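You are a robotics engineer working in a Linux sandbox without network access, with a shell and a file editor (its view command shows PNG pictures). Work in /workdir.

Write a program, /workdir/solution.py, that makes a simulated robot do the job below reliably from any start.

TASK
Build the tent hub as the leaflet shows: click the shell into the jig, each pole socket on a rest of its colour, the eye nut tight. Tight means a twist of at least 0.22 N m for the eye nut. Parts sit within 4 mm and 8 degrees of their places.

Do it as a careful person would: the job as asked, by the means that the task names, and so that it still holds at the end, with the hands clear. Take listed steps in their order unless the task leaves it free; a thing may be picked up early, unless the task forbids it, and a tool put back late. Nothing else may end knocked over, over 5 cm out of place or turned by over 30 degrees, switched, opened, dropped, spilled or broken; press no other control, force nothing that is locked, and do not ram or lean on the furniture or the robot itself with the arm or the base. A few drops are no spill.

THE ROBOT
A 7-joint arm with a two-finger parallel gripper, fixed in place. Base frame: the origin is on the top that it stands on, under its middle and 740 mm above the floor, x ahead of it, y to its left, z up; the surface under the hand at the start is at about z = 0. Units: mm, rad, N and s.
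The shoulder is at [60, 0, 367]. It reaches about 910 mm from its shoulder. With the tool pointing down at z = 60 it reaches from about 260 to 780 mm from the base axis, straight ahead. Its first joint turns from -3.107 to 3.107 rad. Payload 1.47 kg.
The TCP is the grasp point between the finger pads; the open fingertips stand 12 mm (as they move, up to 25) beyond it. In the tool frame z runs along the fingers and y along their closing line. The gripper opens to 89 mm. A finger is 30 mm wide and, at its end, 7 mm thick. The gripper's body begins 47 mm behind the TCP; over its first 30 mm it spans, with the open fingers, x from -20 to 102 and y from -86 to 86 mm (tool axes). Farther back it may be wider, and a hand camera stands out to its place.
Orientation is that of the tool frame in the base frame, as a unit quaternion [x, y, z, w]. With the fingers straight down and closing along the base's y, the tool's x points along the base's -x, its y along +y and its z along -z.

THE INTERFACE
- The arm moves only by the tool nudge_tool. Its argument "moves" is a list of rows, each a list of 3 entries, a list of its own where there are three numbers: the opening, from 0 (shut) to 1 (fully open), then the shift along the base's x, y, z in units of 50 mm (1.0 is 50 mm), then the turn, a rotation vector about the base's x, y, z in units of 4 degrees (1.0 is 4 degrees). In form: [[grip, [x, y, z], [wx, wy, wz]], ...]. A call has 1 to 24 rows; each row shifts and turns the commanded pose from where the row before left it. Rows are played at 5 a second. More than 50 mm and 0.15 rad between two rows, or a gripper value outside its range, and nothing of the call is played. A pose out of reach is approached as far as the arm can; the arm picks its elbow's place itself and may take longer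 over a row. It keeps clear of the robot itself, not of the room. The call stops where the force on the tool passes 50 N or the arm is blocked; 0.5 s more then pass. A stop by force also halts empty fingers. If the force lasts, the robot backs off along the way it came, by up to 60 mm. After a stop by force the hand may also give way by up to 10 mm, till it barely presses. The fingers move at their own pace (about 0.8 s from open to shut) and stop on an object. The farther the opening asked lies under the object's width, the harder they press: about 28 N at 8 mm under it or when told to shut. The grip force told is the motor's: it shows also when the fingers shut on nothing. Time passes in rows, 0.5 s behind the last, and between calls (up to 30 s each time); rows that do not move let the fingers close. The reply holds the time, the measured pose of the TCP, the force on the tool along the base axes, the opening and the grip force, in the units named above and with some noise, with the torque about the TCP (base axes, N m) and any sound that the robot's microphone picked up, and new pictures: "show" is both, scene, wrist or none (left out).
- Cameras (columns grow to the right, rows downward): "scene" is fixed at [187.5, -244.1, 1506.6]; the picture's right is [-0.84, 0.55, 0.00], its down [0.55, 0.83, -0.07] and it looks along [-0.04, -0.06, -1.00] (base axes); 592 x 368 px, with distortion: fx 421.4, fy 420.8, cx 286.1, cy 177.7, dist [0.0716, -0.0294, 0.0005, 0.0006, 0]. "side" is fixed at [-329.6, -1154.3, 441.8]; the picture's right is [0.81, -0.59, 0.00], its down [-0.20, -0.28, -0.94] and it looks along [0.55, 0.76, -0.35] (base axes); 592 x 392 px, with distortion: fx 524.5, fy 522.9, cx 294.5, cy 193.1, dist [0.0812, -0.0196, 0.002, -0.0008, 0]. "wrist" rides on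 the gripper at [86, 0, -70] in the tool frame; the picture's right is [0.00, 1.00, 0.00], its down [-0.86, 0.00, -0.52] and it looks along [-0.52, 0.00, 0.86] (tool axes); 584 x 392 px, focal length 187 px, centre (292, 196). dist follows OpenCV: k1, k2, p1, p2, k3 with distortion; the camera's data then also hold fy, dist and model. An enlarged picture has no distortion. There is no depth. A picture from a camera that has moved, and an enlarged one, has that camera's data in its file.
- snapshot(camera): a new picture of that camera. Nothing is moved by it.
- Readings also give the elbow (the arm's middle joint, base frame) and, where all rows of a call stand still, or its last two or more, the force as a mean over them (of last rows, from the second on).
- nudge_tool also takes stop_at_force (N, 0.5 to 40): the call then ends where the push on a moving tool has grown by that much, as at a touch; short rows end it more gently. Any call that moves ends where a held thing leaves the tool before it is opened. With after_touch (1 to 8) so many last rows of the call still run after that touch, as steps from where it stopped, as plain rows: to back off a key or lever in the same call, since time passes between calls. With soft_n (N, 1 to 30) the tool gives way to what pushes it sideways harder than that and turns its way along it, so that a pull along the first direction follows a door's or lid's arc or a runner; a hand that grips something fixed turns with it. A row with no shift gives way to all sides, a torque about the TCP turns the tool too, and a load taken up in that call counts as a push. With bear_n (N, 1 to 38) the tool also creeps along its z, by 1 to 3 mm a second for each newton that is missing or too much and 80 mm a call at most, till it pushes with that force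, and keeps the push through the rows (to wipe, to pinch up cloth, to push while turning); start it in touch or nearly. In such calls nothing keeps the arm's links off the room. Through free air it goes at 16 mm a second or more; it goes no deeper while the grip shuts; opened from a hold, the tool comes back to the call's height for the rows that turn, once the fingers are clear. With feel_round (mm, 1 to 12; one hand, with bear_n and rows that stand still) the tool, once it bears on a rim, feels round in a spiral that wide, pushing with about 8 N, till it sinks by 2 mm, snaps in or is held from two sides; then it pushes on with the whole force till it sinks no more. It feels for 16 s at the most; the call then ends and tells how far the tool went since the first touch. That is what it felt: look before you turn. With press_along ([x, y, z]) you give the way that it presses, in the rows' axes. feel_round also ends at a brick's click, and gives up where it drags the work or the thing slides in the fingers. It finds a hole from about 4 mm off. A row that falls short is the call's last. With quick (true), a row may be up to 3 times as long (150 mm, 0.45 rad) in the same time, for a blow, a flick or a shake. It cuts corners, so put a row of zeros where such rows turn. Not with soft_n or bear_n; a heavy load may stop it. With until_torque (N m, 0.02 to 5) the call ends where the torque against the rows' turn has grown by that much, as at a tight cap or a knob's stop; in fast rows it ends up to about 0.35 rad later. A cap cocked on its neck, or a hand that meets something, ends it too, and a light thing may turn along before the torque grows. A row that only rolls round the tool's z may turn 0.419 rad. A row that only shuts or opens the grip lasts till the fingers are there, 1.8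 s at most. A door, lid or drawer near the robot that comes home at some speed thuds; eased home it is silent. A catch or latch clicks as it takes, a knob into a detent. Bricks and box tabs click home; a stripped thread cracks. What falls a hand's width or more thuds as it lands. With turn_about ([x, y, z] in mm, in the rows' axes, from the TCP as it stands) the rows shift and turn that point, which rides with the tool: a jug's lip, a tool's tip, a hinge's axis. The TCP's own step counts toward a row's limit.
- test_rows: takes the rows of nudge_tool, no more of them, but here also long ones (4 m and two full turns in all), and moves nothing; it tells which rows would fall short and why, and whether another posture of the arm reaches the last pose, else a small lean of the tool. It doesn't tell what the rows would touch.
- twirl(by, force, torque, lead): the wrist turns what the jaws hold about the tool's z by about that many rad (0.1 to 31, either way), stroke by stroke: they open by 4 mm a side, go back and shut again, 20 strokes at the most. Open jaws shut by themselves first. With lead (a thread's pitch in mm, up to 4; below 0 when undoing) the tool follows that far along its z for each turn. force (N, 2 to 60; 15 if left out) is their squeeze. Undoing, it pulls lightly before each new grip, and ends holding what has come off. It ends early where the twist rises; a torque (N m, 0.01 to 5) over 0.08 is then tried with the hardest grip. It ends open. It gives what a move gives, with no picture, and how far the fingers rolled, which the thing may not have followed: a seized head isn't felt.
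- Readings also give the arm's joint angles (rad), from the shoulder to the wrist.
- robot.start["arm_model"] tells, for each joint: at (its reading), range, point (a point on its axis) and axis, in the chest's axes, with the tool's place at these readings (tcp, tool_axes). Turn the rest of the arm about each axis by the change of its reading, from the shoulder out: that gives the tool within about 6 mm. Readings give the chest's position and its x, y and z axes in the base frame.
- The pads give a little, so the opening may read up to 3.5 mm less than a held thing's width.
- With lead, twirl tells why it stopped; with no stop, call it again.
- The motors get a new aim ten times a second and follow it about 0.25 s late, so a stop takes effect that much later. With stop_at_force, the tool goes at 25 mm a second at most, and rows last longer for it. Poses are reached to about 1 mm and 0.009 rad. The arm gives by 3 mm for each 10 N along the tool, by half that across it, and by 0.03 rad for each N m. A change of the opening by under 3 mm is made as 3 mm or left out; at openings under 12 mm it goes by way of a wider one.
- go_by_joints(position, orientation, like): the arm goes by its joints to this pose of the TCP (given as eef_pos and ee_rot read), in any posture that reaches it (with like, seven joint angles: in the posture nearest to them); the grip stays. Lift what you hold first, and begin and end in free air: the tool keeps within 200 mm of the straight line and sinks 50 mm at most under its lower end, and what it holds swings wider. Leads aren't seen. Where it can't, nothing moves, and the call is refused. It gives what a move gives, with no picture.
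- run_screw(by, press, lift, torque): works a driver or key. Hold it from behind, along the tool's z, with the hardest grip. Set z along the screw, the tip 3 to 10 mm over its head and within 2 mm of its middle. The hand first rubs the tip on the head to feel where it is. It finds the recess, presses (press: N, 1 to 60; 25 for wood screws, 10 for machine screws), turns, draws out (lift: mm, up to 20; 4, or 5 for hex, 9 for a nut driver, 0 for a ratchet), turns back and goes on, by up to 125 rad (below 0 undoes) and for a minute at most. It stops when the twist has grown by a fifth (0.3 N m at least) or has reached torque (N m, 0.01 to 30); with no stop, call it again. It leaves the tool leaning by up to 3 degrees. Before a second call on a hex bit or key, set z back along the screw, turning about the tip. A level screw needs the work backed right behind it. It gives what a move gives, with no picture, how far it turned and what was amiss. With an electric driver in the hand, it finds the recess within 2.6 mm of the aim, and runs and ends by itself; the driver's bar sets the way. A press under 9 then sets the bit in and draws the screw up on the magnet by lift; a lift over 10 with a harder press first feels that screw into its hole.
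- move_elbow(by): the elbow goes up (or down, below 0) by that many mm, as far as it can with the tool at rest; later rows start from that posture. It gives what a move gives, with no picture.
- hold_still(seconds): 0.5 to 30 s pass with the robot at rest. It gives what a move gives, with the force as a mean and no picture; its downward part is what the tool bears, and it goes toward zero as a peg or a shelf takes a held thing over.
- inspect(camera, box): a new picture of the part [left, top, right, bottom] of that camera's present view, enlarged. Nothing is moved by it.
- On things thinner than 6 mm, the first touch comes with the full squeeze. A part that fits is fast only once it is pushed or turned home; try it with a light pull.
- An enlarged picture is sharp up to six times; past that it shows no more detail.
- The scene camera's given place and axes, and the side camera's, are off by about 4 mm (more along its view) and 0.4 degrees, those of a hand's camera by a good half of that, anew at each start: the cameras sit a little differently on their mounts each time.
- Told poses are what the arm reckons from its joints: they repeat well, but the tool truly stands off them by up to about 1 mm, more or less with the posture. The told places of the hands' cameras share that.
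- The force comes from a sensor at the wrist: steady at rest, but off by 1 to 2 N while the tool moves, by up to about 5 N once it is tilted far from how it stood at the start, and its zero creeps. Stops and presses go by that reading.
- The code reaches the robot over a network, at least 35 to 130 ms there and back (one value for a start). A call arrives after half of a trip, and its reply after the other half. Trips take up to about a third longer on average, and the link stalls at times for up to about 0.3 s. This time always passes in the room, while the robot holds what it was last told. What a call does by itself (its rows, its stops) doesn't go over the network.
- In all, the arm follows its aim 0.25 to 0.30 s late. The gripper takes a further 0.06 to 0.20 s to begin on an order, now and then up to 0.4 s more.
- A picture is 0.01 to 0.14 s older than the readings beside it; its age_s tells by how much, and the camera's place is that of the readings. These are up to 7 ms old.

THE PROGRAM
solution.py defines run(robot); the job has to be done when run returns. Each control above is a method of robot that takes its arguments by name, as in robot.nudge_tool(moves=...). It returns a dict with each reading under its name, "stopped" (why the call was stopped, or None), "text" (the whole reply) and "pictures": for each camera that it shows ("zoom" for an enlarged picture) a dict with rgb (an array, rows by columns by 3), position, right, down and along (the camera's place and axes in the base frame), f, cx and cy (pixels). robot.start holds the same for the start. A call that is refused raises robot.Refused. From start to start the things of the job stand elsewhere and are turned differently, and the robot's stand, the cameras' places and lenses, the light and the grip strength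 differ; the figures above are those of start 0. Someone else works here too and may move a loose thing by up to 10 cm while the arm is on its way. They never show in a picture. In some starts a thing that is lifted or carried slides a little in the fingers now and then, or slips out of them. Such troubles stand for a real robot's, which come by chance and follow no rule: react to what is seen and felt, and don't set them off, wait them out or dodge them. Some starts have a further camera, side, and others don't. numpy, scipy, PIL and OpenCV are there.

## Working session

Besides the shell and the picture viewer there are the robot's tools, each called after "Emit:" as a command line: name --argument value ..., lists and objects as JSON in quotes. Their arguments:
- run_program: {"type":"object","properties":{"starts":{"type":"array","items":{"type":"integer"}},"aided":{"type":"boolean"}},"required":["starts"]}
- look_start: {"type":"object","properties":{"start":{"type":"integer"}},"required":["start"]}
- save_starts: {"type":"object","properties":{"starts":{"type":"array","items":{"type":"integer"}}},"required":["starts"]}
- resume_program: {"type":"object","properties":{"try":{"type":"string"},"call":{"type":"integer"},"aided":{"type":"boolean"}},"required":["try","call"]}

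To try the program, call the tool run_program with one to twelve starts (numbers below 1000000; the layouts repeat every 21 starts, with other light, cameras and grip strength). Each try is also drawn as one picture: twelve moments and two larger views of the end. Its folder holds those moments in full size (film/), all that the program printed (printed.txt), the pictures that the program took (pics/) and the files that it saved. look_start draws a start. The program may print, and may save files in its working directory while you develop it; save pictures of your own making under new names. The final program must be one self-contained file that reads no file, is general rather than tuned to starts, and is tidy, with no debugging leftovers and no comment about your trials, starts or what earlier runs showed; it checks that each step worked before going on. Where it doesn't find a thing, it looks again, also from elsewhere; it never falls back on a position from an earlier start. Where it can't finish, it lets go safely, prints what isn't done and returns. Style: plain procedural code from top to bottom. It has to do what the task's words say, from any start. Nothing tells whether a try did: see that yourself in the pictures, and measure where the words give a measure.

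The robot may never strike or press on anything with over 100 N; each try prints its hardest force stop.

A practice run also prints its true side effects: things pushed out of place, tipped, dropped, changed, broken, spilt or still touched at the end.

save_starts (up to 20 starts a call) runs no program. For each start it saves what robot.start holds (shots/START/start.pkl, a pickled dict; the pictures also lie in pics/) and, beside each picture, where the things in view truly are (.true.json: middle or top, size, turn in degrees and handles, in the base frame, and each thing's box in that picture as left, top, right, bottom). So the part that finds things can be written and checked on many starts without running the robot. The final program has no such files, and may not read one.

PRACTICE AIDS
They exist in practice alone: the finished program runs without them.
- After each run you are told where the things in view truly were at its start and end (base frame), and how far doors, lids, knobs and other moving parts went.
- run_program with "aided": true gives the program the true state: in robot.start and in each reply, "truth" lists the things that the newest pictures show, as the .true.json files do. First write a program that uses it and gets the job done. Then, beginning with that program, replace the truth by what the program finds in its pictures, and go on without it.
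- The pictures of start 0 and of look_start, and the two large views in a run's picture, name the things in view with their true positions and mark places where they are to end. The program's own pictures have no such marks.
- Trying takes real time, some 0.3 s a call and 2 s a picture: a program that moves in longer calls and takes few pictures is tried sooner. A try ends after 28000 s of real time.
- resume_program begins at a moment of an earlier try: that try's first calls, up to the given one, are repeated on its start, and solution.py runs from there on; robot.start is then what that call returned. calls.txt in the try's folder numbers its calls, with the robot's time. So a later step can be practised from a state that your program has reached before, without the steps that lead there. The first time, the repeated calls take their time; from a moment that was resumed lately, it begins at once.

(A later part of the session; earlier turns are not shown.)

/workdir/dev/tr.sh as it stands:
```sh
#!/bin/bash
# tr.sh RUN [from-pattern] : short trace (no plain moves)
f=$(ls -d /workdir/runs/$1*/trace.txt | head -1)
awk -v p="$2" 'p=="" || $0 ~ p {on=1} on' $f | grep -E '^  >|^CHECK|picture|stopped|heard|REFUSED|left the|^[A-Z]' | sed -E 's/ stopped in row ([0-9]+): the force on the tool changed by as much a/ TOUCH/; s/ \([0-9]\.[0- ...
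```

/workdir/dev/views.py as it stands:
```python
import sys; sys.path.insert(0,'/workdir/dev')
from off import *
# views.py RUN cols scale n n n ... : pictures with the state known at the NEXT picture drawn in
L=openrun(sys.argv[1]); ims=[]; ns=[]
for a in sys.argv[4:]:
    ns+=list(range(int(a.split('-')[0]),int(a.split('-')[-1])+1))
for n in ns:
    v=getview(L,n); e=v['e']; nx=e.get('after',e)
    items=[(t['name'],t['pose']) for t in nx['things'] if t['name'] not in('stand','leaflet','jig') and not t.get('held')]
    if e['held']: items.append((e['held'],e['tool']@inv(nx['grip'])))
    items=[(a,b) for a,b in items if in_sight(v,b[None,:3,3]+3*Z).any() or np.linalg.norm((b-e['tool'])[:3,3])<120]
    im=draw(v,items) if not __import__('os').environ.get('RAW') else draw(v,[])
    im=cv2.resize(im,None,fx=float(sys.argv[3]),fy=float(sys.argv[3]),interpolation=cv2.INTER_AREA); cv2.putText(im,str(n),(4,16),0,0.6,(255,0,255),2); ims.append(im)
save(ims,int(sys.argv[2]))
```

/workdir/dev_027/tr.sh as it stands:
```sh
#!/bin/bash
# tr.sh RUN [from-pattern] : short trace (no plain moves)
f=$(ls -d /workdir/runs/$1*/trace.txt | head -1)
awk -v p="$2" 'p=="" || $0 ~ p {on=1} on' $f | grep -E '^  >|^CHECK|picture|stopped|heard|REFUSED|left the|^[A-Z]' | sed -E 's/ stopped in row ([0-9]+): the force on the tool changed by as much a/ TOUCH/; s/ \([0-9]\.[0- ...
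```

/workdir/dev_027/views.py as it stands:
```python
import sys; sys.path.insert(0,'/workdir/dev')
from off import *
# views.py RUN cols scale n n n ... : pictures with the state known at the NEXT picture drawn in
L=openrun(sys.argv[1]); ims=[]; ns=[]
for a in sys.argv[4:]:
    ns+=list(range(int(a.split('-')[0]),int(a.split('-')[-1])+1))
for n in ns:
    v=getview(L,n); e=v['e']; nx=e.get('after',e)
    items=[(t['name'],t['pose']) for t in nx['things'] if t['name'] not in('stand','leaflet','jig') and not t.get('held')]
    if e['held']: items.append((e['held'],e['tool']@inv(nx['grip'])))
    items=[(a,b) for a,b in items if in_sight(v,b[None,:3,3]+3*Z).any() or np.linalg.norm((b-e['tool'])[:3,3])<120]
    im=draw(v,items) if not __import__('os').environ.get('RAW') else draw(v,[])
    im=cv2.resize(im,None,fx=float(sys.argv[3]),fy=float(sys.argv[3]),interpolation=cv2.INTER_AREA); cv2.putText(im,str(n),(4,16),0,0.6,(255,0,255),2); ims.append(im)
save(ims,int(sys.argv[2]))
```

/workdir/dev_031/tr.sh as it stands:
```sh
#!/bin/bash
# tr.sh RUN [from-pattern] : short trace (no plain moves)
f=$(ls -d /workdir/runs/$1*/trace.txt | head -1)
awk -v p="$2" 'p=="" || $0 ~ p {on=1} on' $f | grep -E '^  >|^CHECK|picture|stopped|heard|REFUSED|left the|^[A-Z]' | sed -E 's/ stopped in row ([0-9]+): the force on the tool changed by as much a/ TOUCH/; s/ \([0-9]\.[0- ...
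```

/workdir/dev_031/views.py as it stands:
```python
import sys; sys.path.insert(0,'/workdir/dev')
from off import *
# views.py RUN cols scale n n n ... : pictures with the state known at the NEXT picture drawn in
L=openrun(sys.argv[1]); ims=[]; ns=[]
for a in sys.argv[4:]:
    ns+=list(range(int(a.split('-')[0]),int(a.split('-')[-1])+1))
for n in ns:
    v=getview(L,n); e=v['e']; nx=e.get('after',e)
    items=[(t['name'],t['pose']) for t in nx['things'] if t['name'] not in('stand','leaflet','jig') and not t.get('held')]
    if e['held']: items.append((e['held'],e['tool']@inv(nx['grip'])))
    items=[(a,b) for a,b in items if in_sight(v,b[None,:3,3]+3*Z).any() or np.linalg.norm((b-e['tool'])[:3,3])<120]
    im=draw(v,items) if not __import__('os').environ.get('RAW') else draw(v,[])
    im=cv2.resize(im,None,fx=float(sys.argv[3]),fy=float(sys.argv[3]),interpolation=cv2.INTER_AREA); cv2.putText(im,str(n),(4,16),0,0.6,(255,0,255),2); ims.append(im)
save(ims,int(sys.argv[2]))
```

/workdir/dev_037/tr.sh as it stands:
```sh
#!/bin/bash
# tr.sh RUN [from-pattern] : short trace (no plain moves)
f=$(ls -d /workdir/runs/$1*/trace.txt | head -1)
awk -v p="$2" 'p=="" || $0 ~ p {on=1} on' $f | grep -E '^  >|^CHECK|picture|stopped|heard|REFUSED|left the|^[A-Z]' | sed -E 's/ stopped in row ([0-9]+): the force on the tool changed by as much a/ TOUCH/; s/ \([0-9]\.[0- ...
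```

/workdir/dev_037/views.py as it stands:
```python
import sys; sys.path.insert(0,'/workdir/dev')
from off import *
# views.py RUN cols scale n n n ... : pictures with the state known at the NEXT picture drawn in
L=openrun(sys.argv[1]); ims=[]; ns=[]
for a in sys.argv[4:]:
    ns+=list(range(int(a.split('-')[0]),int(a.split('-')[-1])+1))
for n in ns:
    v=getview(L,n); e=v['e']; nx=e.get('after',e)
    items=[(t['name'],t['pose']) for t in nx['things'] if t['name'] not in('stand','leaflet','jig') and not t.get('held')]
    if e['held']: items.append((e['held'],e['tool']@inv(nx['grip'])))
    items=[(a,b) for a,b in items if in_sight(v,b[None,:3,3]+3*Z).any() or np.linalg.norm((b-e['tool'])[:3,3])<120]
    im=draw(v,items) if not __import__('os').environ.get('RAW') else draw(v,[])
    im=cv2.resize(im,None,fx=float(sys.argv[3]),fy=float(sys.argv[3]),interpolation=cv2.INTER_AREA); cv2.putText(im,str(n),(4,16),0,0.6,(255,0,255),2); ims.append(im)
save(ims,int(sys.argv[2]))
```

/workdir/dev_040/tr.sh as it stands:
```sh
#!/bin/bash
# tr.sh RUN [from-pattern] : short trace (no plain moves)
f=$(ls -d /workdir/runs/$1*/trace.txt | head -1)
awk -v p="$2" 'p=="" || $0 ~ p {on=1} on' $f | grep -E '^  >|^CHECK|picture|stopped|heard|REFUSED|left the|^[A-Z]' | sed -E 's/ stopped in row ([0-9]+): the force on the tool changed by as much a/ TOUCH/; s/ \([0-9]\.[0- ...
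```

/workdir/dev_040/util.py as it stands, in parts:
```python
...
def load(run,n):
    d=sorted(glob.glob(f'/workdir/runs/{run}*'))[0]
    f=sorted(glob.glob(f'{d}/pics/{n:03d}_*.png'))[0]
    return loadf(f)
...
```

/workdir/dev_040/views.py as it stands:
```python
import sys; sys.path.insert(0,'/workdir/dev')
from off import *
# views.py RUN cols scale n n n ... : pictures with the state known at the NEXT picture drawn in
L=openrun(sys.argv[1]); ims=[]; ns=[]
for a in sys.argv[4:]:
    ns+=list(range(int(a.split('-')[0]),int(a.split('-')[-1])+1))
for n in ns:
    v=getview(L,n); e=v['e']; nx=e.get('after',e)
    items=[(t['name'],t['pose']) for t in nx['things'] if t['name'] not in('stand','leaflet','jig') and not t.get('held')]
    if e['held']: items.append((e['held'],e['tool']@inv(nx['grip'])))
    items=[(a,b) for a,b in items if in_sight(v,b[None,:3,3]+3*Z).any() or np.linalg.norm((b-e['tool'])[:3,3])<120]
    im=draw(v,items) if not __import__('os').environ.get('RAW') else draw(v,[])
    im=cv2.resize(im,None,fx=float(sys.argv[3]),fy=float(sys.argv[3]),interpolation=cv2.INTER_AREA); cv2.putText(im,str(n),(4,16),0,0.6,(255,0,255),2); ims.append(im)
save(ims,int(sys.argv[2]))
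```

```bash
cd /workdir; W=170 dev/tr.sh 050_start94 'CHECKPOINT handle blue socket call 149' | head -170
```

```text
CHECKPOINT handle blue socket call 149
  > plan_pick blue socket seat cost 2.6 [392.  173.7  27.3] tilt 0.0 yaw -58.8 op 29.8
[p37]   > refit blue socket q 0.47 [395.  169.9   9. ] tilt 89.9 yaw 121.0 moved [0.5 0.5 0. ]
  > plan_pick blue socket seat cost 1.1 [392.5 174.2  27.3] tilt 0.0 yaw -59.0 op 29.8
  > pick blue socket seat True
[p38]   > examine_held blue socket True [ 4.9 -0.1 18.9] change [-0.  -0.1 -0. ] turn [-0.  -0.1  0.2] q [0.38 0.62 0.46 0.6 ]
162 nudge 13 {'stop_at_force': 4} t361 [543.3 -41.4  57. ] F [-0.6, 0.0, -0.5] T -0.03 w 18.0 18.4  TOUCH 
  > set_down left 11.9 part [540.8 -45.8  37.9] tilt 88.5 yaw 74.6 target [541.4 -46.1  26. ] tilt 88.5 yaw 74.8
[p39]   > examine_held blue socket True [ 4.9 -0.1 18.8] change [-0. -0. -0.] turn [ 0. -0.  0.] q [0.4  0.63 0.55 0.51]
168 nudge 13 {'stop_at_force': 4} t369 [543.3 -41.5  57.1] F [-0.4, 0.3, 0.4] T -0.02 w 18.0 18.3  TOUCH 
  > set_down left 12.0 part [540.8 -45.9  38. ] tilt 88.5 yaw 74.5 target [541.4 -46.1  26. ] tilt 88.5 yaw 74.8
[p40]   > examine_held blue socket True [ 4.8 -0.  18.8] change [-0.  0. -0.] turn [ 0. -0. -0.] q [0.39 0.62 0.54 0.48]
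174 nudge 13 {'stop_at_force': 4} t378 [543.  -41.6  55.3] F [-2.1, 1.1, 1.5] T -0.07 w 18.0 18.5  TOUCH 
  > set_down left 10.3 part [540.5 -46.   36.3] tilt 88.5 yaw 74.5 target [541.4 -46.1  26. ] tilt 88.5 yaw 74.8
[p41]   > examine_held blue socket True [ 4.8 -0.  18.8] change [-0.  0. -0.] turn [ 0.  -0.1 -0. ] q [0.37 0.53 0.47 0.47]
182 nudge 7 {'stop_at_force': 4} t389 [ 350.5 -226.7   28.4] F [0.8, 0.4, 0.2] T 0.01 w 18.0 18.0  TOUCH 
  > set_down left 0.3 part [ 345.6 -229.     9.3] tilt 89.9 yaw 39.8 target [ 345.4 -229.     9. ] tilt 90.0 yaw 40.0
  > plan_pick blue socket seat cost 5.5 [239.5  83.1  39.5] tilt 28.0 yaw 59.5 op 29.8
  > plan_pick blue socket seat cost 1.1 [ 349.4 -225.8   27.6] tilt 0.0 yaw -140.2 op 29.8
  > plan_pick blue socket seat cost 2.7 [483.1  78.2  27.3] tilt 0.0 yaw -102.6 op 29.8
  > plan_pick blue socket seat cost inf False op None
CHECKPOINT handle blue socket call 184
  > plan_pick blue socket seat cost 1.1 [ 349.4 -225.8   27.6] tilt 0.0 yaw -140.2 op 29.8
[p42]   > refit blue socket q 0.56 [ 345.9 -229.1    9.3] tilt 89.9 yaw 39.8 moved [ 0.3 -0.   0. ]
  > refit washer q 0.60 [ 422.5 -291.2   -0.1] tilt 0.2 yaw -0.4 moved [-0.6  0.5 -0. ]
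  > plan_pick blue socket seat cost 1.1 [ 349.7 -225.9   27.6] tilt 0.0 yaw -140.2 op 29.8
  > pick blue socket seat True
[p43]   > examine_held blue socket True [ 5.1 -0.  18. ] change [-0. -0.  0.] turn [-0.   0.1  0.1] q [0.41 0.63 0.54 0.54]
199 nudge 13 {'stop_at_force': 4} t417 [543.4 -42.1  56.7] F [-0.2, 0.7, 0.7] T -0.02 w 18.0 18.4  TOUCH 
  > set_down left 12.5 part [540.7 -46.5  38.5] tilt 88.5 yaw 74.6 target [541.4 -46.1  26. ] tilt 88.5 yaw 74.8
[p44]   > examine_held blue socket True [ 5. -0. 18.] change [-0. -0.  0.] turn [-0.   0.1  0. ] q [0.42 0.63 0.54 0.55]
205 nudge 13 {'stop_at_force': 4} t425 [543.6 -41.2  57. ] F [0.2, 0.6, 0.5] T -0.03 w 18.0 18.3  TOUCH 
  > set_down left 12.7 part [540.9 -45.6  38.7] tilt 88.4 yaw 74.6 target [541.4 -46.1  26. ] tilt 88.5 yaw 74.8
[p45]   > examine_held blue socket True [ 5. -0. 18.] change [-0.1  0.   0. ] turn [-0.   0.1  0. ] q [0.41 0.63 0.54 0.54]
211 nudge 13 {'stop_at_force': 4} t433 [543.3 -41.7  56.9] F [-0.2, 0.5, -0.1] T -0.01 w 18.0 17.8  TOUCH 
  > set_down left 12.6 part [540.7 -46.   38.6] tilt 88.4 yaw 74.6 target [541.4 -46.1  26. ] tilt 88.5 yaw 74.8
[p46]   > examine_held blue socket True [ 4.9  0.  17.9] change [-0.1  0.  -0.1] turn [ 0. -0. -0.] q [0.39 0.52 0.44 0.46]
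219 nudge 7 {'stop_at_force': 4} t445 [ 349.7 -226.8   27.9] F [0.9, -0.2, 0.3] T 0.01 w 18.0 17.8  TOUCH 
  > set_down left 0.5 part [ 344.8 -229.     9.5] tilt 89.9 yaw 39.8 target [ 345.4 -229.     9. ] tilt 90.0 yaw 40.0
  > plan_pick blue socket seat cost 5.5 [239.5  83.1  39.5] tilt 28.0 yaw 59.5 op 29.8
  > plan_pick blue socket seat cost 3.0 [ 346.4 -227.6   30.8] tilt 14.0 yaw -140.2 op 29.8
  > plan_pick blue socket seat cost 2.7 [483.1  78.2  27.3] tilt 0.0 yaw -102.6 op 29.8
  > plan_pick blue socket seat cost inf False op None
CHECKPOINT handle blue socket call 221
  > plan_pick blue socket seat cost 2.7 [483.1  78.2  27.3] tilt 0.0 yaw -102.6 op 29.8
[p47]   > refit blue socket q 0.52 [483.6  83.2   9. ] tilt 89.8 yaw -102.8 moved [-0.6  0.1 -0. ]
  > plan_pick blue socket seat cost 1.2 [482.5  78.3  27.3] tilt 0.0 yaw -102.8 op 29.8
  > pick blue socket seat True
[p48]   > examine_held blue socket True [-5.3  0.  18.7] change [ 0.1 -0.   0.1] turn [ 0.  -0.1  0.2] q [0.34 0.61 0.41 0.41]
239 nudge 13 {'stop_at_force': 4} t481 [ 577.6 -166.8   46.5] F [2.7, 0.8, -0.3] T -0.04 w 18.0 17.9  stopped in row 13: the force on the tool changed by as much  
  > set_down left 1.6 part [ 572.3 -161.8   27.6] tilt 88.4 yaw -45.2 target [ 571.8 -161.7   26. ] tilt 88.5 yaw -45.2
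[p49]   > in_place blue socket True q 0.52 off [-0.   0.2 -0. ] turn [-0.3 -0.3 -1. ]
  > plan_pick blue socket seat cost 5.5 [239.5  83.1  39.5] tilt 28.0 yaw 59.5 op 29.8
  > plan_pick blue socket seat cost 4.1 [ 346.4 -227.6   30.8] tilt 14.0 yaw 39.8 op 29.8
  > plan_pick blue socket seat cost inf False op None
CHECKPOINT handle blue socket call 242
  > plan_pick blue socket seat cost 4.1 [ 346.4 -227.6   30.8] tilt 14.0 yaw 39.8 op 29.8
[p50]   > refit blue socket q 0.53 [ 346.4 -228.5    9.5] tilt 89.9 yaw 40.0 moved [ 1.6  0.5 -0. ]
  > refit washer q 0.67 [ 423.4 -291.9   -0.1] tilt 0.3 yaw 0.5 moved [ 0.9 -0.7 -0. ]
  > plan_pick blue socket seat cost 1.1 [ 350.2 -225.2   27.8] tilt 0.0 yaw 40.0 op 29.8
  > pick blue socket seat True
[p51]   > examine_held blue socket True [-5.1 -0.  18.5] change [ 0.1 -0.   0.1] turn [ 0.  -0.   0.1] q [0.35 0.6  0.41 0.52]
257 nudge 13 {'stop_at_force': 4} t511 [543.6 -41.4  57.3] F [0.2, 0.3, 0.4] T -0.02 w 18.0 18.2  TOUCH 
  > set_down left 12.6 part [540.9 -45.9  38.6] tilt 88.6 yaw 74.8 target [541.4 -46.1  26. ] tilt 88.5 yaw 74.8
[p52]   > examine_held blue socket True [-5.1 -0.1 18.5] change [ 0.1 -0.   0.1] turn [0.  0.  0.1] q [0.37 0.6  0.4  0.53]
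263 nudge 13 {'stop_at_force': 4} t519 [543.5 -41.7  57.4] F [0.3, 0.4, -0.4] T -0.02 w 18.0 18.3  TOUCH 
  > set_down left 12.6 part [540.8 -46.2  38.6] tilt 88.6 yaw 74.7 target [541.4 -46.1  26. ] tilt 88.5 yaw 74.8
[p53]   > examine_held blue socket True [-5.1 -0.1 18.5] change [ 0. -0.  0.] turn [0. 0. 0.] q [0.36 0.6  0.4  0.52]
269 nudge 13 {'stop_at_force': 4} t527 [543.3 -41.8  57.1] F [0.2, 0.3, -0.3] T -0.02 w 18.0 17.9  TOUCH 
  > set_down left 12.3 part [540.5 -46.2  38.3] tilt 88.7 yaw 74.5 target [541.4 -46.1  26. ] tilt 88.5 yaw 74.8
[p54]   > examine_held blue socket True [-5.  -0.  18.6] change [0.  0.1 0. ] turn [0.  0.  0.1] q [0.36 0.61 0.45 0.47]
277 nudge 7 {'stop_at_force': 4} t539 [ 350.6 -226.7   28.3] F [0.9, 0.1, 0.5] T 0.0 w 18.0 17.9  TOUCH 
  > set_down left 0.3 part [ 345.6 -229.1    9.3] tilt 89.9 yaw 40.1 target [ 345.4 -229.     9. ] tilt 90.0 yaw 40.0
  > plan_pick blue socket seat cost 5.5 [239.5  83.1  39.5] tilt 28.0 yaw 59.5 op 29.8
  > plan_pick blue socket seat cost 2.6 [ 347.2 -227.8   30.6] tilt 14.0 yaw 40.1 op 29.8
  > plan_pick blue socket seat cost inf False op None
CHECKPOINT handle blue socket call 279
  > plan_pick blue socket seat cost 2.6 [ 347.2 -227.8   30.6] tilt 14.0 yaw 40.1 op 29.8
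[p55]   > refit blue socket q 0.52 [ 346.  -229.7    9.3] tilt 89.9 yaw 40.1 moved [ 0.5 -0.5 -0. ]
  > refit washer q 0.68 [ 423.4 -292.1   -0.1] tilt 0.3 yaw 1.5 moved [-0.  -0.1 -0. ]
  > plan_pick blue socket seat cost 2.6 [ 347.7 -228.3   30.6] tilt 14.0 yaw 40.1 op 29.8
  > pick blue socket seat True
[p56]   > examine_held blue socket True [ 3.  -0.1 21.7] change [ 0.1 -0.1  0. ] turn [-0.   0.  -0.1] q [0.33 0.6  0.46 0.46]
294 nudge 13 {'stop_at_force': 4} t568 [543.7 -44.   61.2] F [0.4, 0.0, -0.7] T -0.05 w 18.0 18.5  TOUCH 
  > set_down left 13.1 part [541.5 -45.8  39.1] tilt 88.6 yaw 74.6 target [541.4 -46.1  26. ] tilt 88.5 yaw 74.8
[p57]   > examine_held blue socket True [ 3.1 -0.1 21.7] change [ 0.1 -0.   0. ] turn [0. 0. 0.] q [0.33 0.6  0.43 0.46]
302 nudge 13 {'stop_at_force': 4} t579 [543.  -44.2  60.6] F [0.2, 0.6, 0.3] T -0.05 w 18.0 18.1  TOUCH 
  > set_down left 12.4 part [540.8 -45.9  38.5] tilt 88.6 yaw 74.6 target [541.4 -46.1  26. ] tilt 88.5 yaw 74.8
[p58]   > examine_held blue socket True [ 3.9 -0.1 24.6] change [ 0.8 -0.   2.9] turn [ 0.  -0.   0.1] q [0.59 0.61 0.5  0.43]
310 nudge 13 {'stop_at_force': 4} t589 [542.4 -43.7  58.3] F [-1.5, 0.4, -1.7] T -0.09 w 18.0 18.5  stopped in row 10: the force on the tool changed by as much  
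  > set_down left 7.2 part [540.  -45.4  33.2] tilt 88.4 yaw 74.6 target [541.4 -46.1  26. ] tilt 88.5 yaw 74.8
[p59]   > examine_held blue socket True [ 3.9 -0.1 24.6] change [-0.   0.1 -0. ] turn [0.  0.  0.2] q [0.32 0.6  0.44 0.44]
321 nudge 7 {'stop_at_force': 4} t603 [ 348.7 -229.    33.8] F [1.2, 0.4, 0.1] T -0.02 w 18.0 18.7  TOUCH 
  > set_down left -0.4 part [ 345.8 -229.5    8.6] tilt 90.0 yaw 39.9 target [ 345.4 -229.     9. ] tilt 90.0 yaw 40.0
  > plan_pick blue socket seat cost 5.5 [239.5  83.1  39.5] tilt 28.0 yaw 59.5 op 29.8
  > plan_pick blue socket seat cost 4.5 [ 347.4 -228.1   29.9] tilt 14.0 yaw -140.1 op 29.8
  > plan_pick blue socket seat cost inf False op None
CHECKPOINT handle blue socket call 323
  > plan_pick blue socket seat cost 4.5 [ 347.4 -228.1   29.9] tilt 14.0 yaw -140.1 op 29.8
[p60]   > refit blue socket q 0.54 [ 345.3 -229.3    8.6] tilt 90.0 yaw 39.8 moved [-0.5  0.2 -0. ]
  > refit washer q 0.63 [ 423.  -291.1   -0.1] tilt 0.3 yaw 1.3 moved [-0.3  0.9 -0. ]
  > plan_pick blue socket seat cost 3.0 [ 346.9 -227.9   29.9] tilt 14.0 yaw -140.2 op 29.8
  > pick blue socket seat True
[p61]   > examine_held blue socket True [-2.7 -0.  21.3] change [ 0.1 -0.   0.1] turn [-0.  0.  0.] q [0.5  0.62 0.55 0.49]
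338 nudge 13 {'stop_at_force': 4} t634 [543.7 -44.   60. ] F [0.1, 0.5, -0.1] T -0.06 w 18.0 18.3  TOUCH 
  > set_down left 12.4 part [541.5 -46.   38.4] tilt 88.4 yaw 74.6 target [541.4 -46.1  26. ] tilt 88.5 yaw 74.8
[p62]   > examine_held blue socket True [-2.6 -0.  21.3] change [ 0.1 -0.   0. ] turn [-0.  0.  0.] q [0.51 0.62 0.56 0.49]
346 nudge 13 {'stop_at_force': 4} t644 [543.  -43.7  59.4] F [0.3, 0.2, 0.1] T -0.07 w 18.0 18.4  TOUCH 
  > set_down left 11.7 part [540.7 -45.8  37.7] tilt 88.3 yaw 74.6 target [541.4 -46.1  26. ] tilt 88.5 yaw 74.8
[p63]   > examine_held blue socket True [-2.6 -0.  21.4] change [ 0. -0.  0.] turn [-0.  0.  0.] q [0.49 0.62 0.55 0.47]
354 nudge 13 {'stop_at_force': 4} t654 [543.2 -44.   59.5] F [0.2, 0.5, -0.5] T -0.07 w 18.0 18.7  TOUCH 
  > set_down left 11.8 part [540.9 -46.1  37.8] tilt 88.3 yaw 74.6 target [541.4 -46.1  26. ] tilt 88.5 yaw 74.8
[p64]   > examine_held blue socket True [-2.6 -0.1 21.4] change [ 0. -0.  0.] turn [-0.  0.  0.] q [0.43 0.52 0.46 0.49]
363 nudge 7 {'stop_at_force': 4} t668 [ 348.8 -228.8   30.4] F [1.1, 0.3, -0.2] T -0.02 w 18.0 18.4  TOUCH 
  > set_down left -0.4 part [ 345.7 -229.7    8.6] tilt 90.0 yaw 40.2 target [ 345.4 -229.     9. ] tilt 90.0 yaw 40.0
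  > plan_pick blue socket seat cost 5.5 [239.5  83.1  39.5] tilt 28.0 yaw 59.5 op 29.8
  > plan_pick blue socket seat cost 4.6 [ 353.5 -223.1   31.2] tilt 28.0 yaw -139.8 op 29.8
  > plan_pick blue socket seat cost inf False op None
CHECKPOINT handle blue socket call 365
  > plan_pick blue socket seat cost 4.6 [ 353.5 -223.1   31.2] tilt 28.0 yaw -139.8 op 29.8
[p65]   > refit blue socket q 0.46 [ 345.4 -230.1    8.6] tilt 90.0 yaw 40.1 moved [-0.3 -0.4  0. ]
  > refit washer q 0.61 [ 423.2 -291.1   -0.1] tilt 0.3 yaw 1.9 moved [ 0.1  0.  -0. ]
  > plan_pick blue socket seat cost 4.6 [ 353.2 -223.5   31.2] tilt 28.0 yaw -139.9 op 29.8
  > pick blue socket seat True
[p66]   > examine_held blue socket True [-2.   0.  25.1] change [0.1 0.  0.1] turn [-0.  0.  0.] q [0.47 0.49 0.54 0.48]
383 nudge 13 {'stop_at_force': 4} t701 [544.9 -36.7  61.1] F [0.9, -0.3, -1.7] T -0.09 w 18.0 16.7  TOUCH 
  > set_down left 11.9 part [540.8 -46.1  37.9] tilt 88.3 yaw 74.9 target [541.4 -46.1  26. ] tilt 88.5 yaw 74.8
[p67]   > examine_held blue socket True [-3.5 -0.  27.7] change [-1.5 -0.1  2.6] turn [-0.   0.   0.1] q [0.46 0.53 0.54 0.37]
390 nudge 13 {'stop_at_force': 4} t711 [544.9 -36.9  60. ] F [0.9, 0.1, -1.5] T -0.07 w 18.0 16.7  stopped in row 11: the force on the tool changed by as much  
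  > set_down left 7.7 part [540.8 -46.1  33.7] tilt 88.6 yaw 74.5 target [541.4 -46.1  26. ] tilt 88.5 yaw 74.8
[p68]   > examine_held blue socket True [-3.9  0.  26.6] change [-0.3  0.1 -1.1] turn [-0.1  5.   0.5] q [0.37 0.54 0.52 0.43]
399 nudge 13 {'stop_at_force': 4} t723 [544.6 -39.7  62.4] F [1.0, -0.1, -1.3] T -0.08 w 18.0 16.4  TOUCH 
  > set_down left 10.2 part [541.3 -46.   36.2] tilt 88.5 yaw 74.6 target [541.4 -46.1  26. ] tilt 88.5 yaw 74.8
[p69]   > examine_held blue socket True [-3.9  0.  26.6] change [-0. -0. -0.] turn [-0.  0.  0.] q [0.38 0.49 0.48 0.41]
  > set_down left -1.4 part [ 729.2 -163.     7.6] tilt 89.8 yaw 80.1 target [ 729.  -162.4    9. ] tilt 90.0 yaw 80.0
  > plan_pick blue socket seat cost 5.5 [239.5  83.1  39.5] tilt 28.0 yaw 59.5 op 29.8
  > plan_pick blue socket seat cost inf False op None
  > plan_pick blue socket seat cost inf False op None
CHECKPOINT handle blue socket call 407
  > plan_pick blue socket seat cost 5.5 [239.5  83.1  39.5] tilt 28.0 yaw 59.5 op 29.8
[p70]   > refit blue socket q 0.53 [234.2  74.5  17. ] tilt 89.8 yaw 59.7 moved [-0.1  0.2 -0. ]
  > refit socket rest q 0.39 [254.1  67.5  -0. ] tilt 0.0 yaw -30.5 moved [ 0.1  0.4 -0. ]
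  > refit blue socket q 0.50 [165.4 115.3  16.9] tilt 89.9 yaw 59.7 moved [ 0.3  0.2 -0. ]
  > plan_pick blue socket seat cost 4.0 [239.4  83.4  39.5] tilt 28.0 yaw 59.7 op 29.8
  > pick blue socket seat True
[p71]   > examine_held blue socket True [ 1.7 -0.1 24.5] change [ 0.1 -0.1  0. ] turn [-0.  -0.  -0.1] q [0.32 0.64 0.64 0.54]
426 nudge 13 {'stop_at_force': 4} t769 [600.5 -92.1  49.8] F [1.2, 0.9, -0.3] T -0.09 w 18.0 18.0  stopped in row 13: the force on the tool changed by as much  
  > set_down left 1.1 part [589.2 -93.8  27.1] tilt 88.6 yaw 14.7 target [590.  -95.1  26. ] tilt 88.5 yaw 14.8
[p72]   > in_place blue socket True q 0.55 off [-0.8  0.6 -0. ] turn [ 0.1 -0.5 -1. ]
  > plan_pick blue socket seat cost inf False op None
  > plan_pick blue socket seat cost inf False op None
  > plan_pick blue socket shift cost 5.0 [ 735.  -129.5   26. ] tilt 0.0 yaw -99.9 op 29.8
  > plan_pick blue socket shift cost 10.9 [186.9 147.9  40.8] tilt 42.2 yaw 64.1 op 29.8
CHECKPOINT handle blue socket call 429
  > plan_pick blue socket shift cost 5.0 [ 735.  -129.5   26. ] tilt 0.0 yaw -99.9 op 29.8
[p73]   > refit blue socket q 0.42 [ 728.9 -163.8    7.6] tilt 89.8 yaw 80.4 moved [-0.2 -0.7  0. ]
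  > refit eye nut q 0.52 [ 859.5 -210.9   15. ] tilt 76.1 yaw 140.0 moved [-0.   0.1  0. ]
  > plan_pick blue socket shift cost 3.5 [ 734.6 -130.3   26. ] tilt 0.0 yaw -99.6 op 29.8
  > pick blue socket shift True
[p74]   > examine_held blue socket True [34.3 -0.  18. ] change [-0.  0. -0.] turn [-0.  -0.   0.2] q [0.3  0.52 0.48 0.28]
445 nudge 7 {'stop_at_force': 4} t802 [ 363.7 -200.8   25.9] F [0.8, 0.3, -0.2] T 0.0 w 17.7 17.7  TOUCH 
  > set_down left -1.5 part [ 345.3 -229.5    7.5] tilt 89.9 yaw 60.1 target [ 345.4 -229.     9. ] tilt 90.0 yaw 60.0
  > plan_pick blue socket seat cost inf False op None
  > plan_pick blue socket seat cost inf False op None
  > plan_pick blue socket shift cost inf False op None
  > plan_pick blue socket shift cost 11.0 [186.9 147.9  40.8] tilt 42.2 yaw 64.1 op 29.8
CHECKPOINT handle blue socket call 447
  > plan_pick blue socket shift cost 11.0 [186.9 147.9  40.8] tilt 42.2 yaw 64.1 op 29.8
[p75]   > refit blue socket q 0.54 [165.1 115.   16.9] tilt 89.9 yaw 59.6 moved [-0.2 -0.3  0. ]
  > refit socket rest q 0.44 [254.5  66.6  -0. ] tilt 0.0 yaw -31.0 moved [ 0.3 -0.9 -0. ]
```

```bash
cd /workdir; ls runs/050_start94 runs/050_start94/film | head -60; cat runs/050_start94/printed.txt | tail -5
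```

```text
runs/050_start94:
calls.txt
cameras.pkl
cp1037.pkl
cp1075.pkl
cp113.pkl
cp129.pkl
cp149.pkl
cp184.pkl
cp221.pkl
cp242.pkl
cp27.pkl
cp279.pkl
cp323.pkl
cp365.pkl
cp39.pkl
cp407.pkl
cp429.pkl
cp447.pkl
cp464.pkl
cp491.pkl
cp541.pkl
cp577.pkl
cp58.pkl
cp620.pkl
cp659.pkl
cp701.pkl
cp740.pkl
cp773.pkl
cp814.pkl
cp851.pkl
cp88.pkl
cp886.pkl
cp919.pkl
cp952.pkl
cp998.pkl
film
film.png
log.pkl
pics
printed.txt
solution.py
trace.txt

runs/050_start94/film:
00_0s.png
01_58s.png
02_104s.png
03_212s.png
04_298s.png
05_413s.png
06_632s.png
07_871s.png
08_1133s.png
09_1327s.png
10_1552s.png
11_1796s.png
Stopped: the blue socket could not be fitted. Not done: red socket, blue socket, cover, washer, eye nut.
```

```bash
cd /workdir; python3 dev/views.py 050_start94 2 1.3 36-39; ls runs/050_start94/pics | wc -l
```

```text
338
```

View /workdir/pics/a.png

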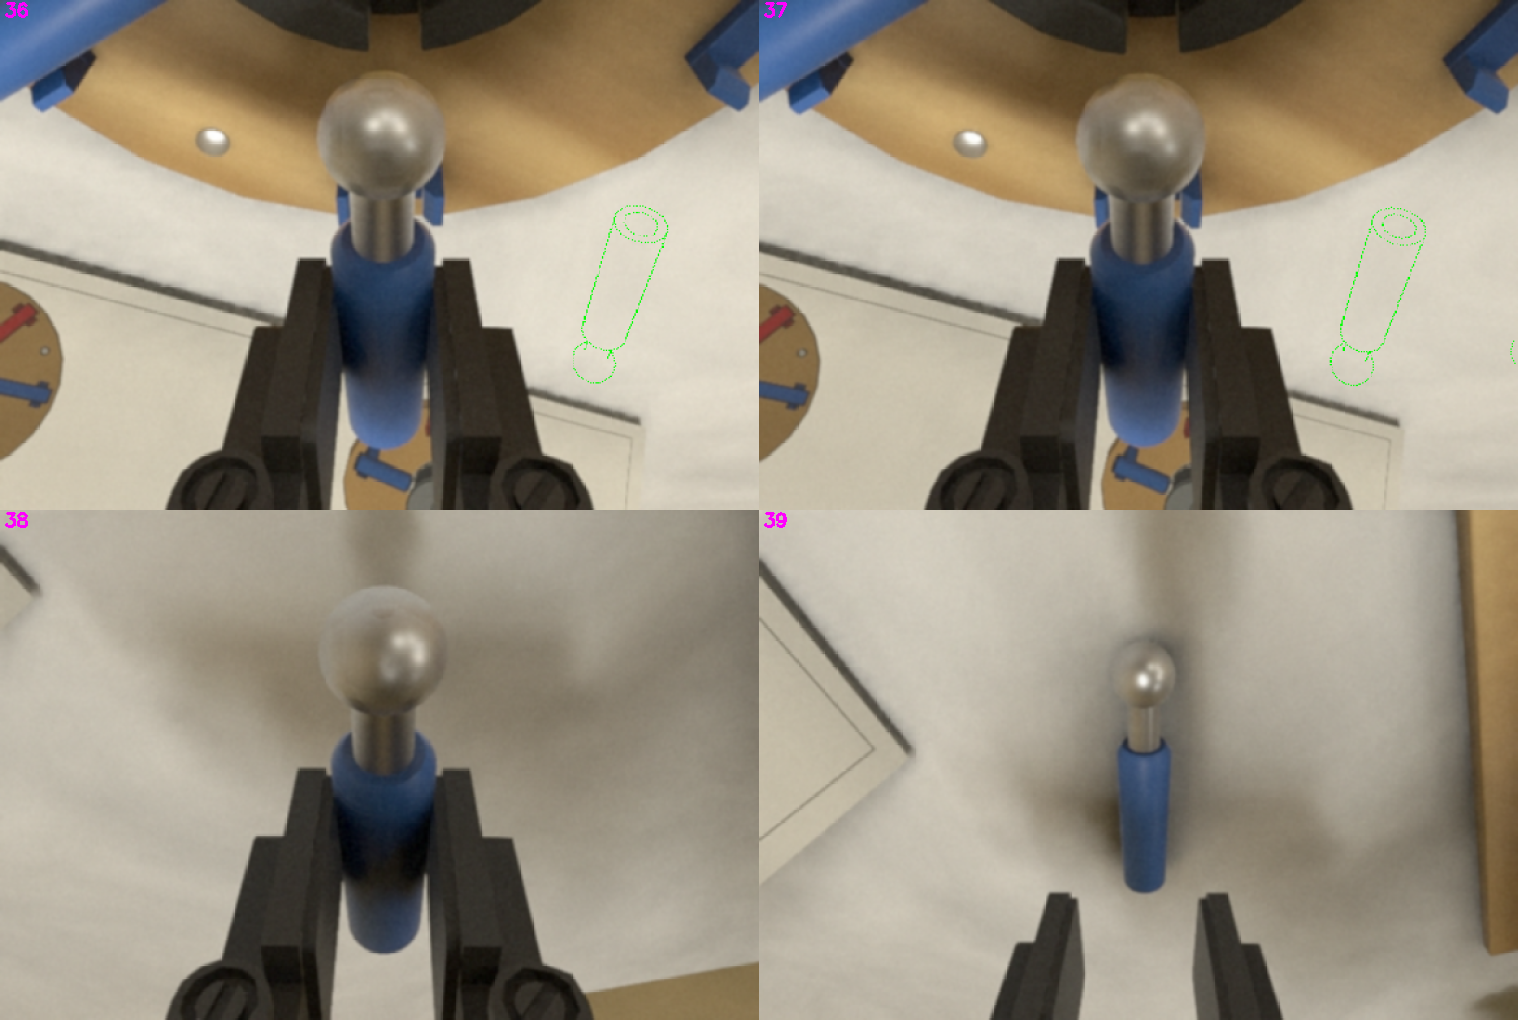

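```bash
cd /workdir; cat dev/truth.py | head -30; python3 - <<'E'
import json,glob
for s in (94,95):
    for f in glob.glob(f'/workdir/shots/{s%21}/pics/*scene.true.json'):
        for t in json.load(open(f)) if isinstance(json.load(open(f)),list) else json.load(open(f)).get('things',[]):
            if 'jig' in str(t.get('name')): print(s,t)
E
grep -E "calibrate|learn_room" runs/050_start94/trace.txt runs/050_start95/trace.txt | cut -c1-250; W=170 dev/tr.sh 050_start95 | grep -E "set_down|in_place|CHECK" | cut -c1-150
```

```text
import json,glob,numpy as np
JIG={0:(239.3,-350.7,30.15),1:(488,-80,15),2:(453,-41,15),3:(416,-5,15),4:(469,-241,15),5:(239,-170,45),6:(488,-148,15),7:(239,-249,30),8:(523,-112,15),9:(523,-112,15),10:(523,-112,15),16:(523,-112,15),17:(523,-112,15),11:(452,-43,15),14:(452,-43,15),12:(451,-111,15),13:(451,288,0),15:(286,-251,30),18:(300,290,0),19:(384,-41,15)}
def things(layout):
    out=[]
    for s in (layout,layout+21,layout+42):
        for f in glob.glob(f'/workdir/shots/{s}/pics/*.true.json'):
            for t in json.load(open(f))['things']:
                if not any(o['name']==t['name'] and np.linalg.norm(np.subtract(o['centre'],t['centre']))<6 for o in out): out.append(t)
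    return out
runs/050_start94/trace.txt:  > learn_room jig [ 522.7 -112.6    0. ] tilt 0.0 yaw 14.8 fix [ 1.7 -0.9  4.6] ['blue socket', 'blue socket', 'blue socket', 'red socket', 'red socket', 'blue socket'] (22.3s)
runs/050_start95/trace.txt:  > learn_room jig [451.6 -42.5  -0. ] tilt 0.0 yaw 14.7 fix [ 0.4  1.4 -3. ] ['blue socket', 'blue socket', 'blue socket', 'red socket', 'red socket', 'blue socket'] (23.4s)
CHECKPOINT handle shell call 28
CHECKPOINT handle shell call 40
  > set_down left 6.9 part [451.9 -42.6  11.1] tilt 0.2 yaw 74.7 target [451.6 -42.5   4.2] tilt 0.0 yaw 74.7
CHECKPOINT handle buffer ring call 68
  > set_down left 23.1 part [451.8 -42.1  49.8] tilt 0.2 yaw 29.6 target [451.8 -42.   26.7] tilt 0.0 yaw 29.7
[p25]   > in_place buffer ring True q 0.76 off [ 0.5 -0.4 -0. ] turn [0.2 0.2 0. ]
[p26]   > in_place buffer ring True q 0.75 off [ 0.3 -0.1 -0. ] turn [ 0.1  0.3 -0. ]
CHECKPOINT handle red socket call 89
  > set_down left 1.8 part [385.2 -60.7  27.7] tilt 88.5 yaw -165.7 target [385.1 -59.5  26. ] tilt 88.5 yaw -165.3
[p29]   > in_place red socket True q 0.37 off [ 1.  -0.3  0. ] turn [-0.1  0.2  0.2]
CHECKPOINT handle red socket call 108
  > set_down left 1.6 part [ 434.3 -108.6   27.6] tilt 88.6 yaw -105.2 target [ 433.6 -108.6   26. ] tilt 88.5 yaw -105.3
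[p32]   > in_place red socket True q 0.56 off [ 1.8  0.6 -0. ] turn [-0.5  0.1  0.2]
CHECKPOINT handle blue socket call 129
  > set_down left 13.7 part [402.7   6.6  39.7] tilt 88.6 yaw 134.5 target [403.3   7.   26. ] tilt 88.5 yaw 134.7
  > set_down left 13.9 part [403.7   6.3  39.9] tilt 88.4 yaw 134.5 target [403.3   7.   26. ] tilt 88.5 yaw 134.7
  > set_down left 14.5 part [403.8   6.9  40.4] tilt 88.1 yaw 134.4 target [403.3   7.   26. ] tilt 88.5 yaw 134.7
  > set_down left 1.4 part [ 662.5 -216.4   10.4] tilt 89.9 yaw 120.3 target [ 661.6 -216.1    9. ] tilt 90.0 yaw 120.0
CHECKPOINT handle blue socket call 170
  > set_down left 15.2 part [404.4   6.8  41.1] tilt 88.6 yaw 134.6 target [403.3   7.   26. ] tilt 88.5 yaw 134.7
  > set_down left 13.9 part [403.4   6.1  39.9] tilt 88.1 yaw 134.4 target [403.3   7.   26. ] tilt 88.5 yaw 134.7
  > set_down left 14.3 part [403.4   6.2  40.3] tilt 88.6 yaw 134.6 target [403.3   7.   26. ] tilt 88.5 yaw 134.7
  > set_down left 1.4 part [ 661.9 -216.3   10.4] tilt 89.9 yaw 120.3 target [ 661.6 -216.1    9. ] tilt 90.0 yaw 120.0
CHECKPOINT handle blue socket call 211
  > set_down left 2.7 part [469.4  24.1  28.7] tilt 88.6 yaw 74.6 target [470.   24.5  26. ] tilt 88.5 yaw 74.7
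[p45]   > in_place blue socket True q 0.47 off [-0.2  1.4  0. ] turn [ 0.2 -0.   0.3]
CHECKPOINT handle blue socket call 232
  > set_down left 11.2 part [403.    6.   37.2] tilt 88.5 yaw 134.6 target [403.3   7.   26. ] tilt 88.5 yaw 134.7
  > set_down left 11.5 part [402.6   6.2  37.5] tilt 88.6 yaw 134.7 target [403.3   7.   26. ] tilt 88.5 yaw 134.7
  > set_down left 12.1 part [403.4   6.2  38.1] tilt 88.6 yaw 134.7 target [403.3   7.   26. ] tilt 88.5 yaw 134.7
  > set_down left 0.3 part [ 661.9 -216.     9.3] tilt 90.0 yaw 119.9 target [ 661.6 -216.1    9. ] tilt 90.0 yaw 120.0
CHECKPOINT handle blue socket call 277
  > set_down left 13.0 part [403.1   6.8  39. ] tilt 88.7 yaw 134.7 target [403.3   7.   26. ] tilt 88.5 yaw 134.7
  > set_down left 12.9 part [402.8   7.1  38.9] tilt 88.4 yaw 134.8 target [403.3   7.   26. ] tilt 88.5 yaw 134.7
  > set_down left 13.2 part [403.2   7.1  39.1] tilt 88.6 yaw 134.6 target [403.3   7.   26. ] tilt 88.5 yaw 134.7
  > set_down left 0.4 part [ 661.7 -215.8    9.4] tilt 89.8 yaw 120.1 target [ 661.6 -216.1    9. ] tilt 90.0 yaw 120.0
CHECKPOINT handle blue socket call 318
  > set_down left 13.4 part [403.5   6.6  39.4] tilt 88.7 yaw 134.5 target [403.3   7.   26. ] tilt 88.5 yaw 134.7
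  > set_down left 13.3 part [403.4   6.2  39.2] tilt 88.6 yaw 134.5 target [403.3   7.   26. ] tilt 88.5 yaw 134.7
  > set_down left 14.5 part [403.7   7.3  40.4] tilt 88.6 yaw 135.0 target [403.3   7.   26. ] tilt 88.5 yaw 134.7
  > set_down left 0.5 part [ 661.  -216.     9.5] tilt 89.8 yaw 80.0 target [ 661.6 -216.1    9. ] tilt 90.0 yaw 80.0
CHECKPOINT handle blue socket call 356
  > set_down left 2.0 part [518.8 -24.4  28. ] tilt 88.4 yaw 14.6 target [518.6 -24.5  26. ] tilt 88.5 yaw 14.7
[p63]   > in_place blue socket True q 0.56 off [-0.1 -0.4 -0. ] turn [ 0.1 -0.4  0. ]
CHECKPOINT handle blue socket call 374
  > set_down left 12.0 part [403.3   6.5  38. ] tilt 88.3 yaw 134.8 target [403.3   7.   26. ] tilt 88.5 yaw 134.7
  > set_down left 4.6 part [402.1   6.   30.5] tilt 88.3 yaw 134.8 target [403.3   7.   26. ] tilt 88.5 yaw 134.7
[p67]   > in_place blue socket True q 0.47 off [-0.7 -1.1  0. ] turn [ 0.3  0.3 -0.8]
CHECKPOINT handle blue socket call 399
  > set_down left 1.0 part [501.5 -91.3  27. ] tilt 88.7 yaw -45.4 target [500.4 -91.   26. ] tilt 88.5 yaw -45.3
[p70]   > in_place blue socket True q 0.56 off [ 0.3  0.4 -0. ] turn [-0.4 -0.4 -0.2]
[p71]   > in_place red socket True q 0.51 off [0.6 0.8 0. ] turn [-0.3  0.1 -0.2]
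[p72]   > in_place red socket True q 0.49 off [ 1.  -1.2  0. ] turn [-0.1  0.4 -0.9]
[p73]   > in_place blue socket True q 0.53 off [-0.9 -0.4  0. ] turn [ 0.4  0.3 -0.7]
[p74]   > in_place blue socket True q 0.55 off [-0.4  0.3  0. ] turn [ 0.  -0.1  0. ]
[p75]   > in_place blue socket True q 0.49 off [-0.3  1.8  0. ] turn [ 0.3 -0.1  0.4]
[p76]   > in_place blue socket True q 0.53 off [-0.9  0.8  0. ] turn [-0.1 -0.1 -0.4]
CHECKPOINT handle cover call 425
  > set_down left 0.3 part [451.7 -42.6  36.5] tilt 0.2 yaw 44.6 target [451.8 -42.   36.2] tilt 0.0 yaw 44.7
[p79]   > in_place cover True q 0.63 off [-0.2 -0.1 -0. ] turn [-0.   0.1  0. ]
[p80]   > in_place cover True q 0.61 off [-0.1  0.4 -0.1] turn [-0.1  0.1  0. ]
CHECKPOINT handle washer call 444
  > set_down left 16.1 part [452.3 -42.6  69.7] tilt 0.0 yaw 29.7 target [451.8 -42.   53.7] tilt 0.0 yaw 29.7
[p83]   > in_place washer True q 0.64 off [-0.5 -0.4  0. ] turn [-0.1  0.2 -0. ]
[p84]   > in_place washer True q 0.68 off [-0.8 -0.3  0. ] turn [-0.   0.2 -0. ]
CHECKPOINT handle eye nut call 468
  > set_down left -3.6 part [ 434.9 -309.4   -2.4] tilt 6.1 yaw 59.8 target [ 435.1 -309.7    1.3] tilt 6.0 yaw 60.0
CHECKPOINT handle eye nut call 487
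  > set_down left 7.9 part [451.6 -42.6  69.3] tilt 0.0 yaw -45.5 target [451.8 -42.   61.4] tilt 0.0 yaw -45.3
```

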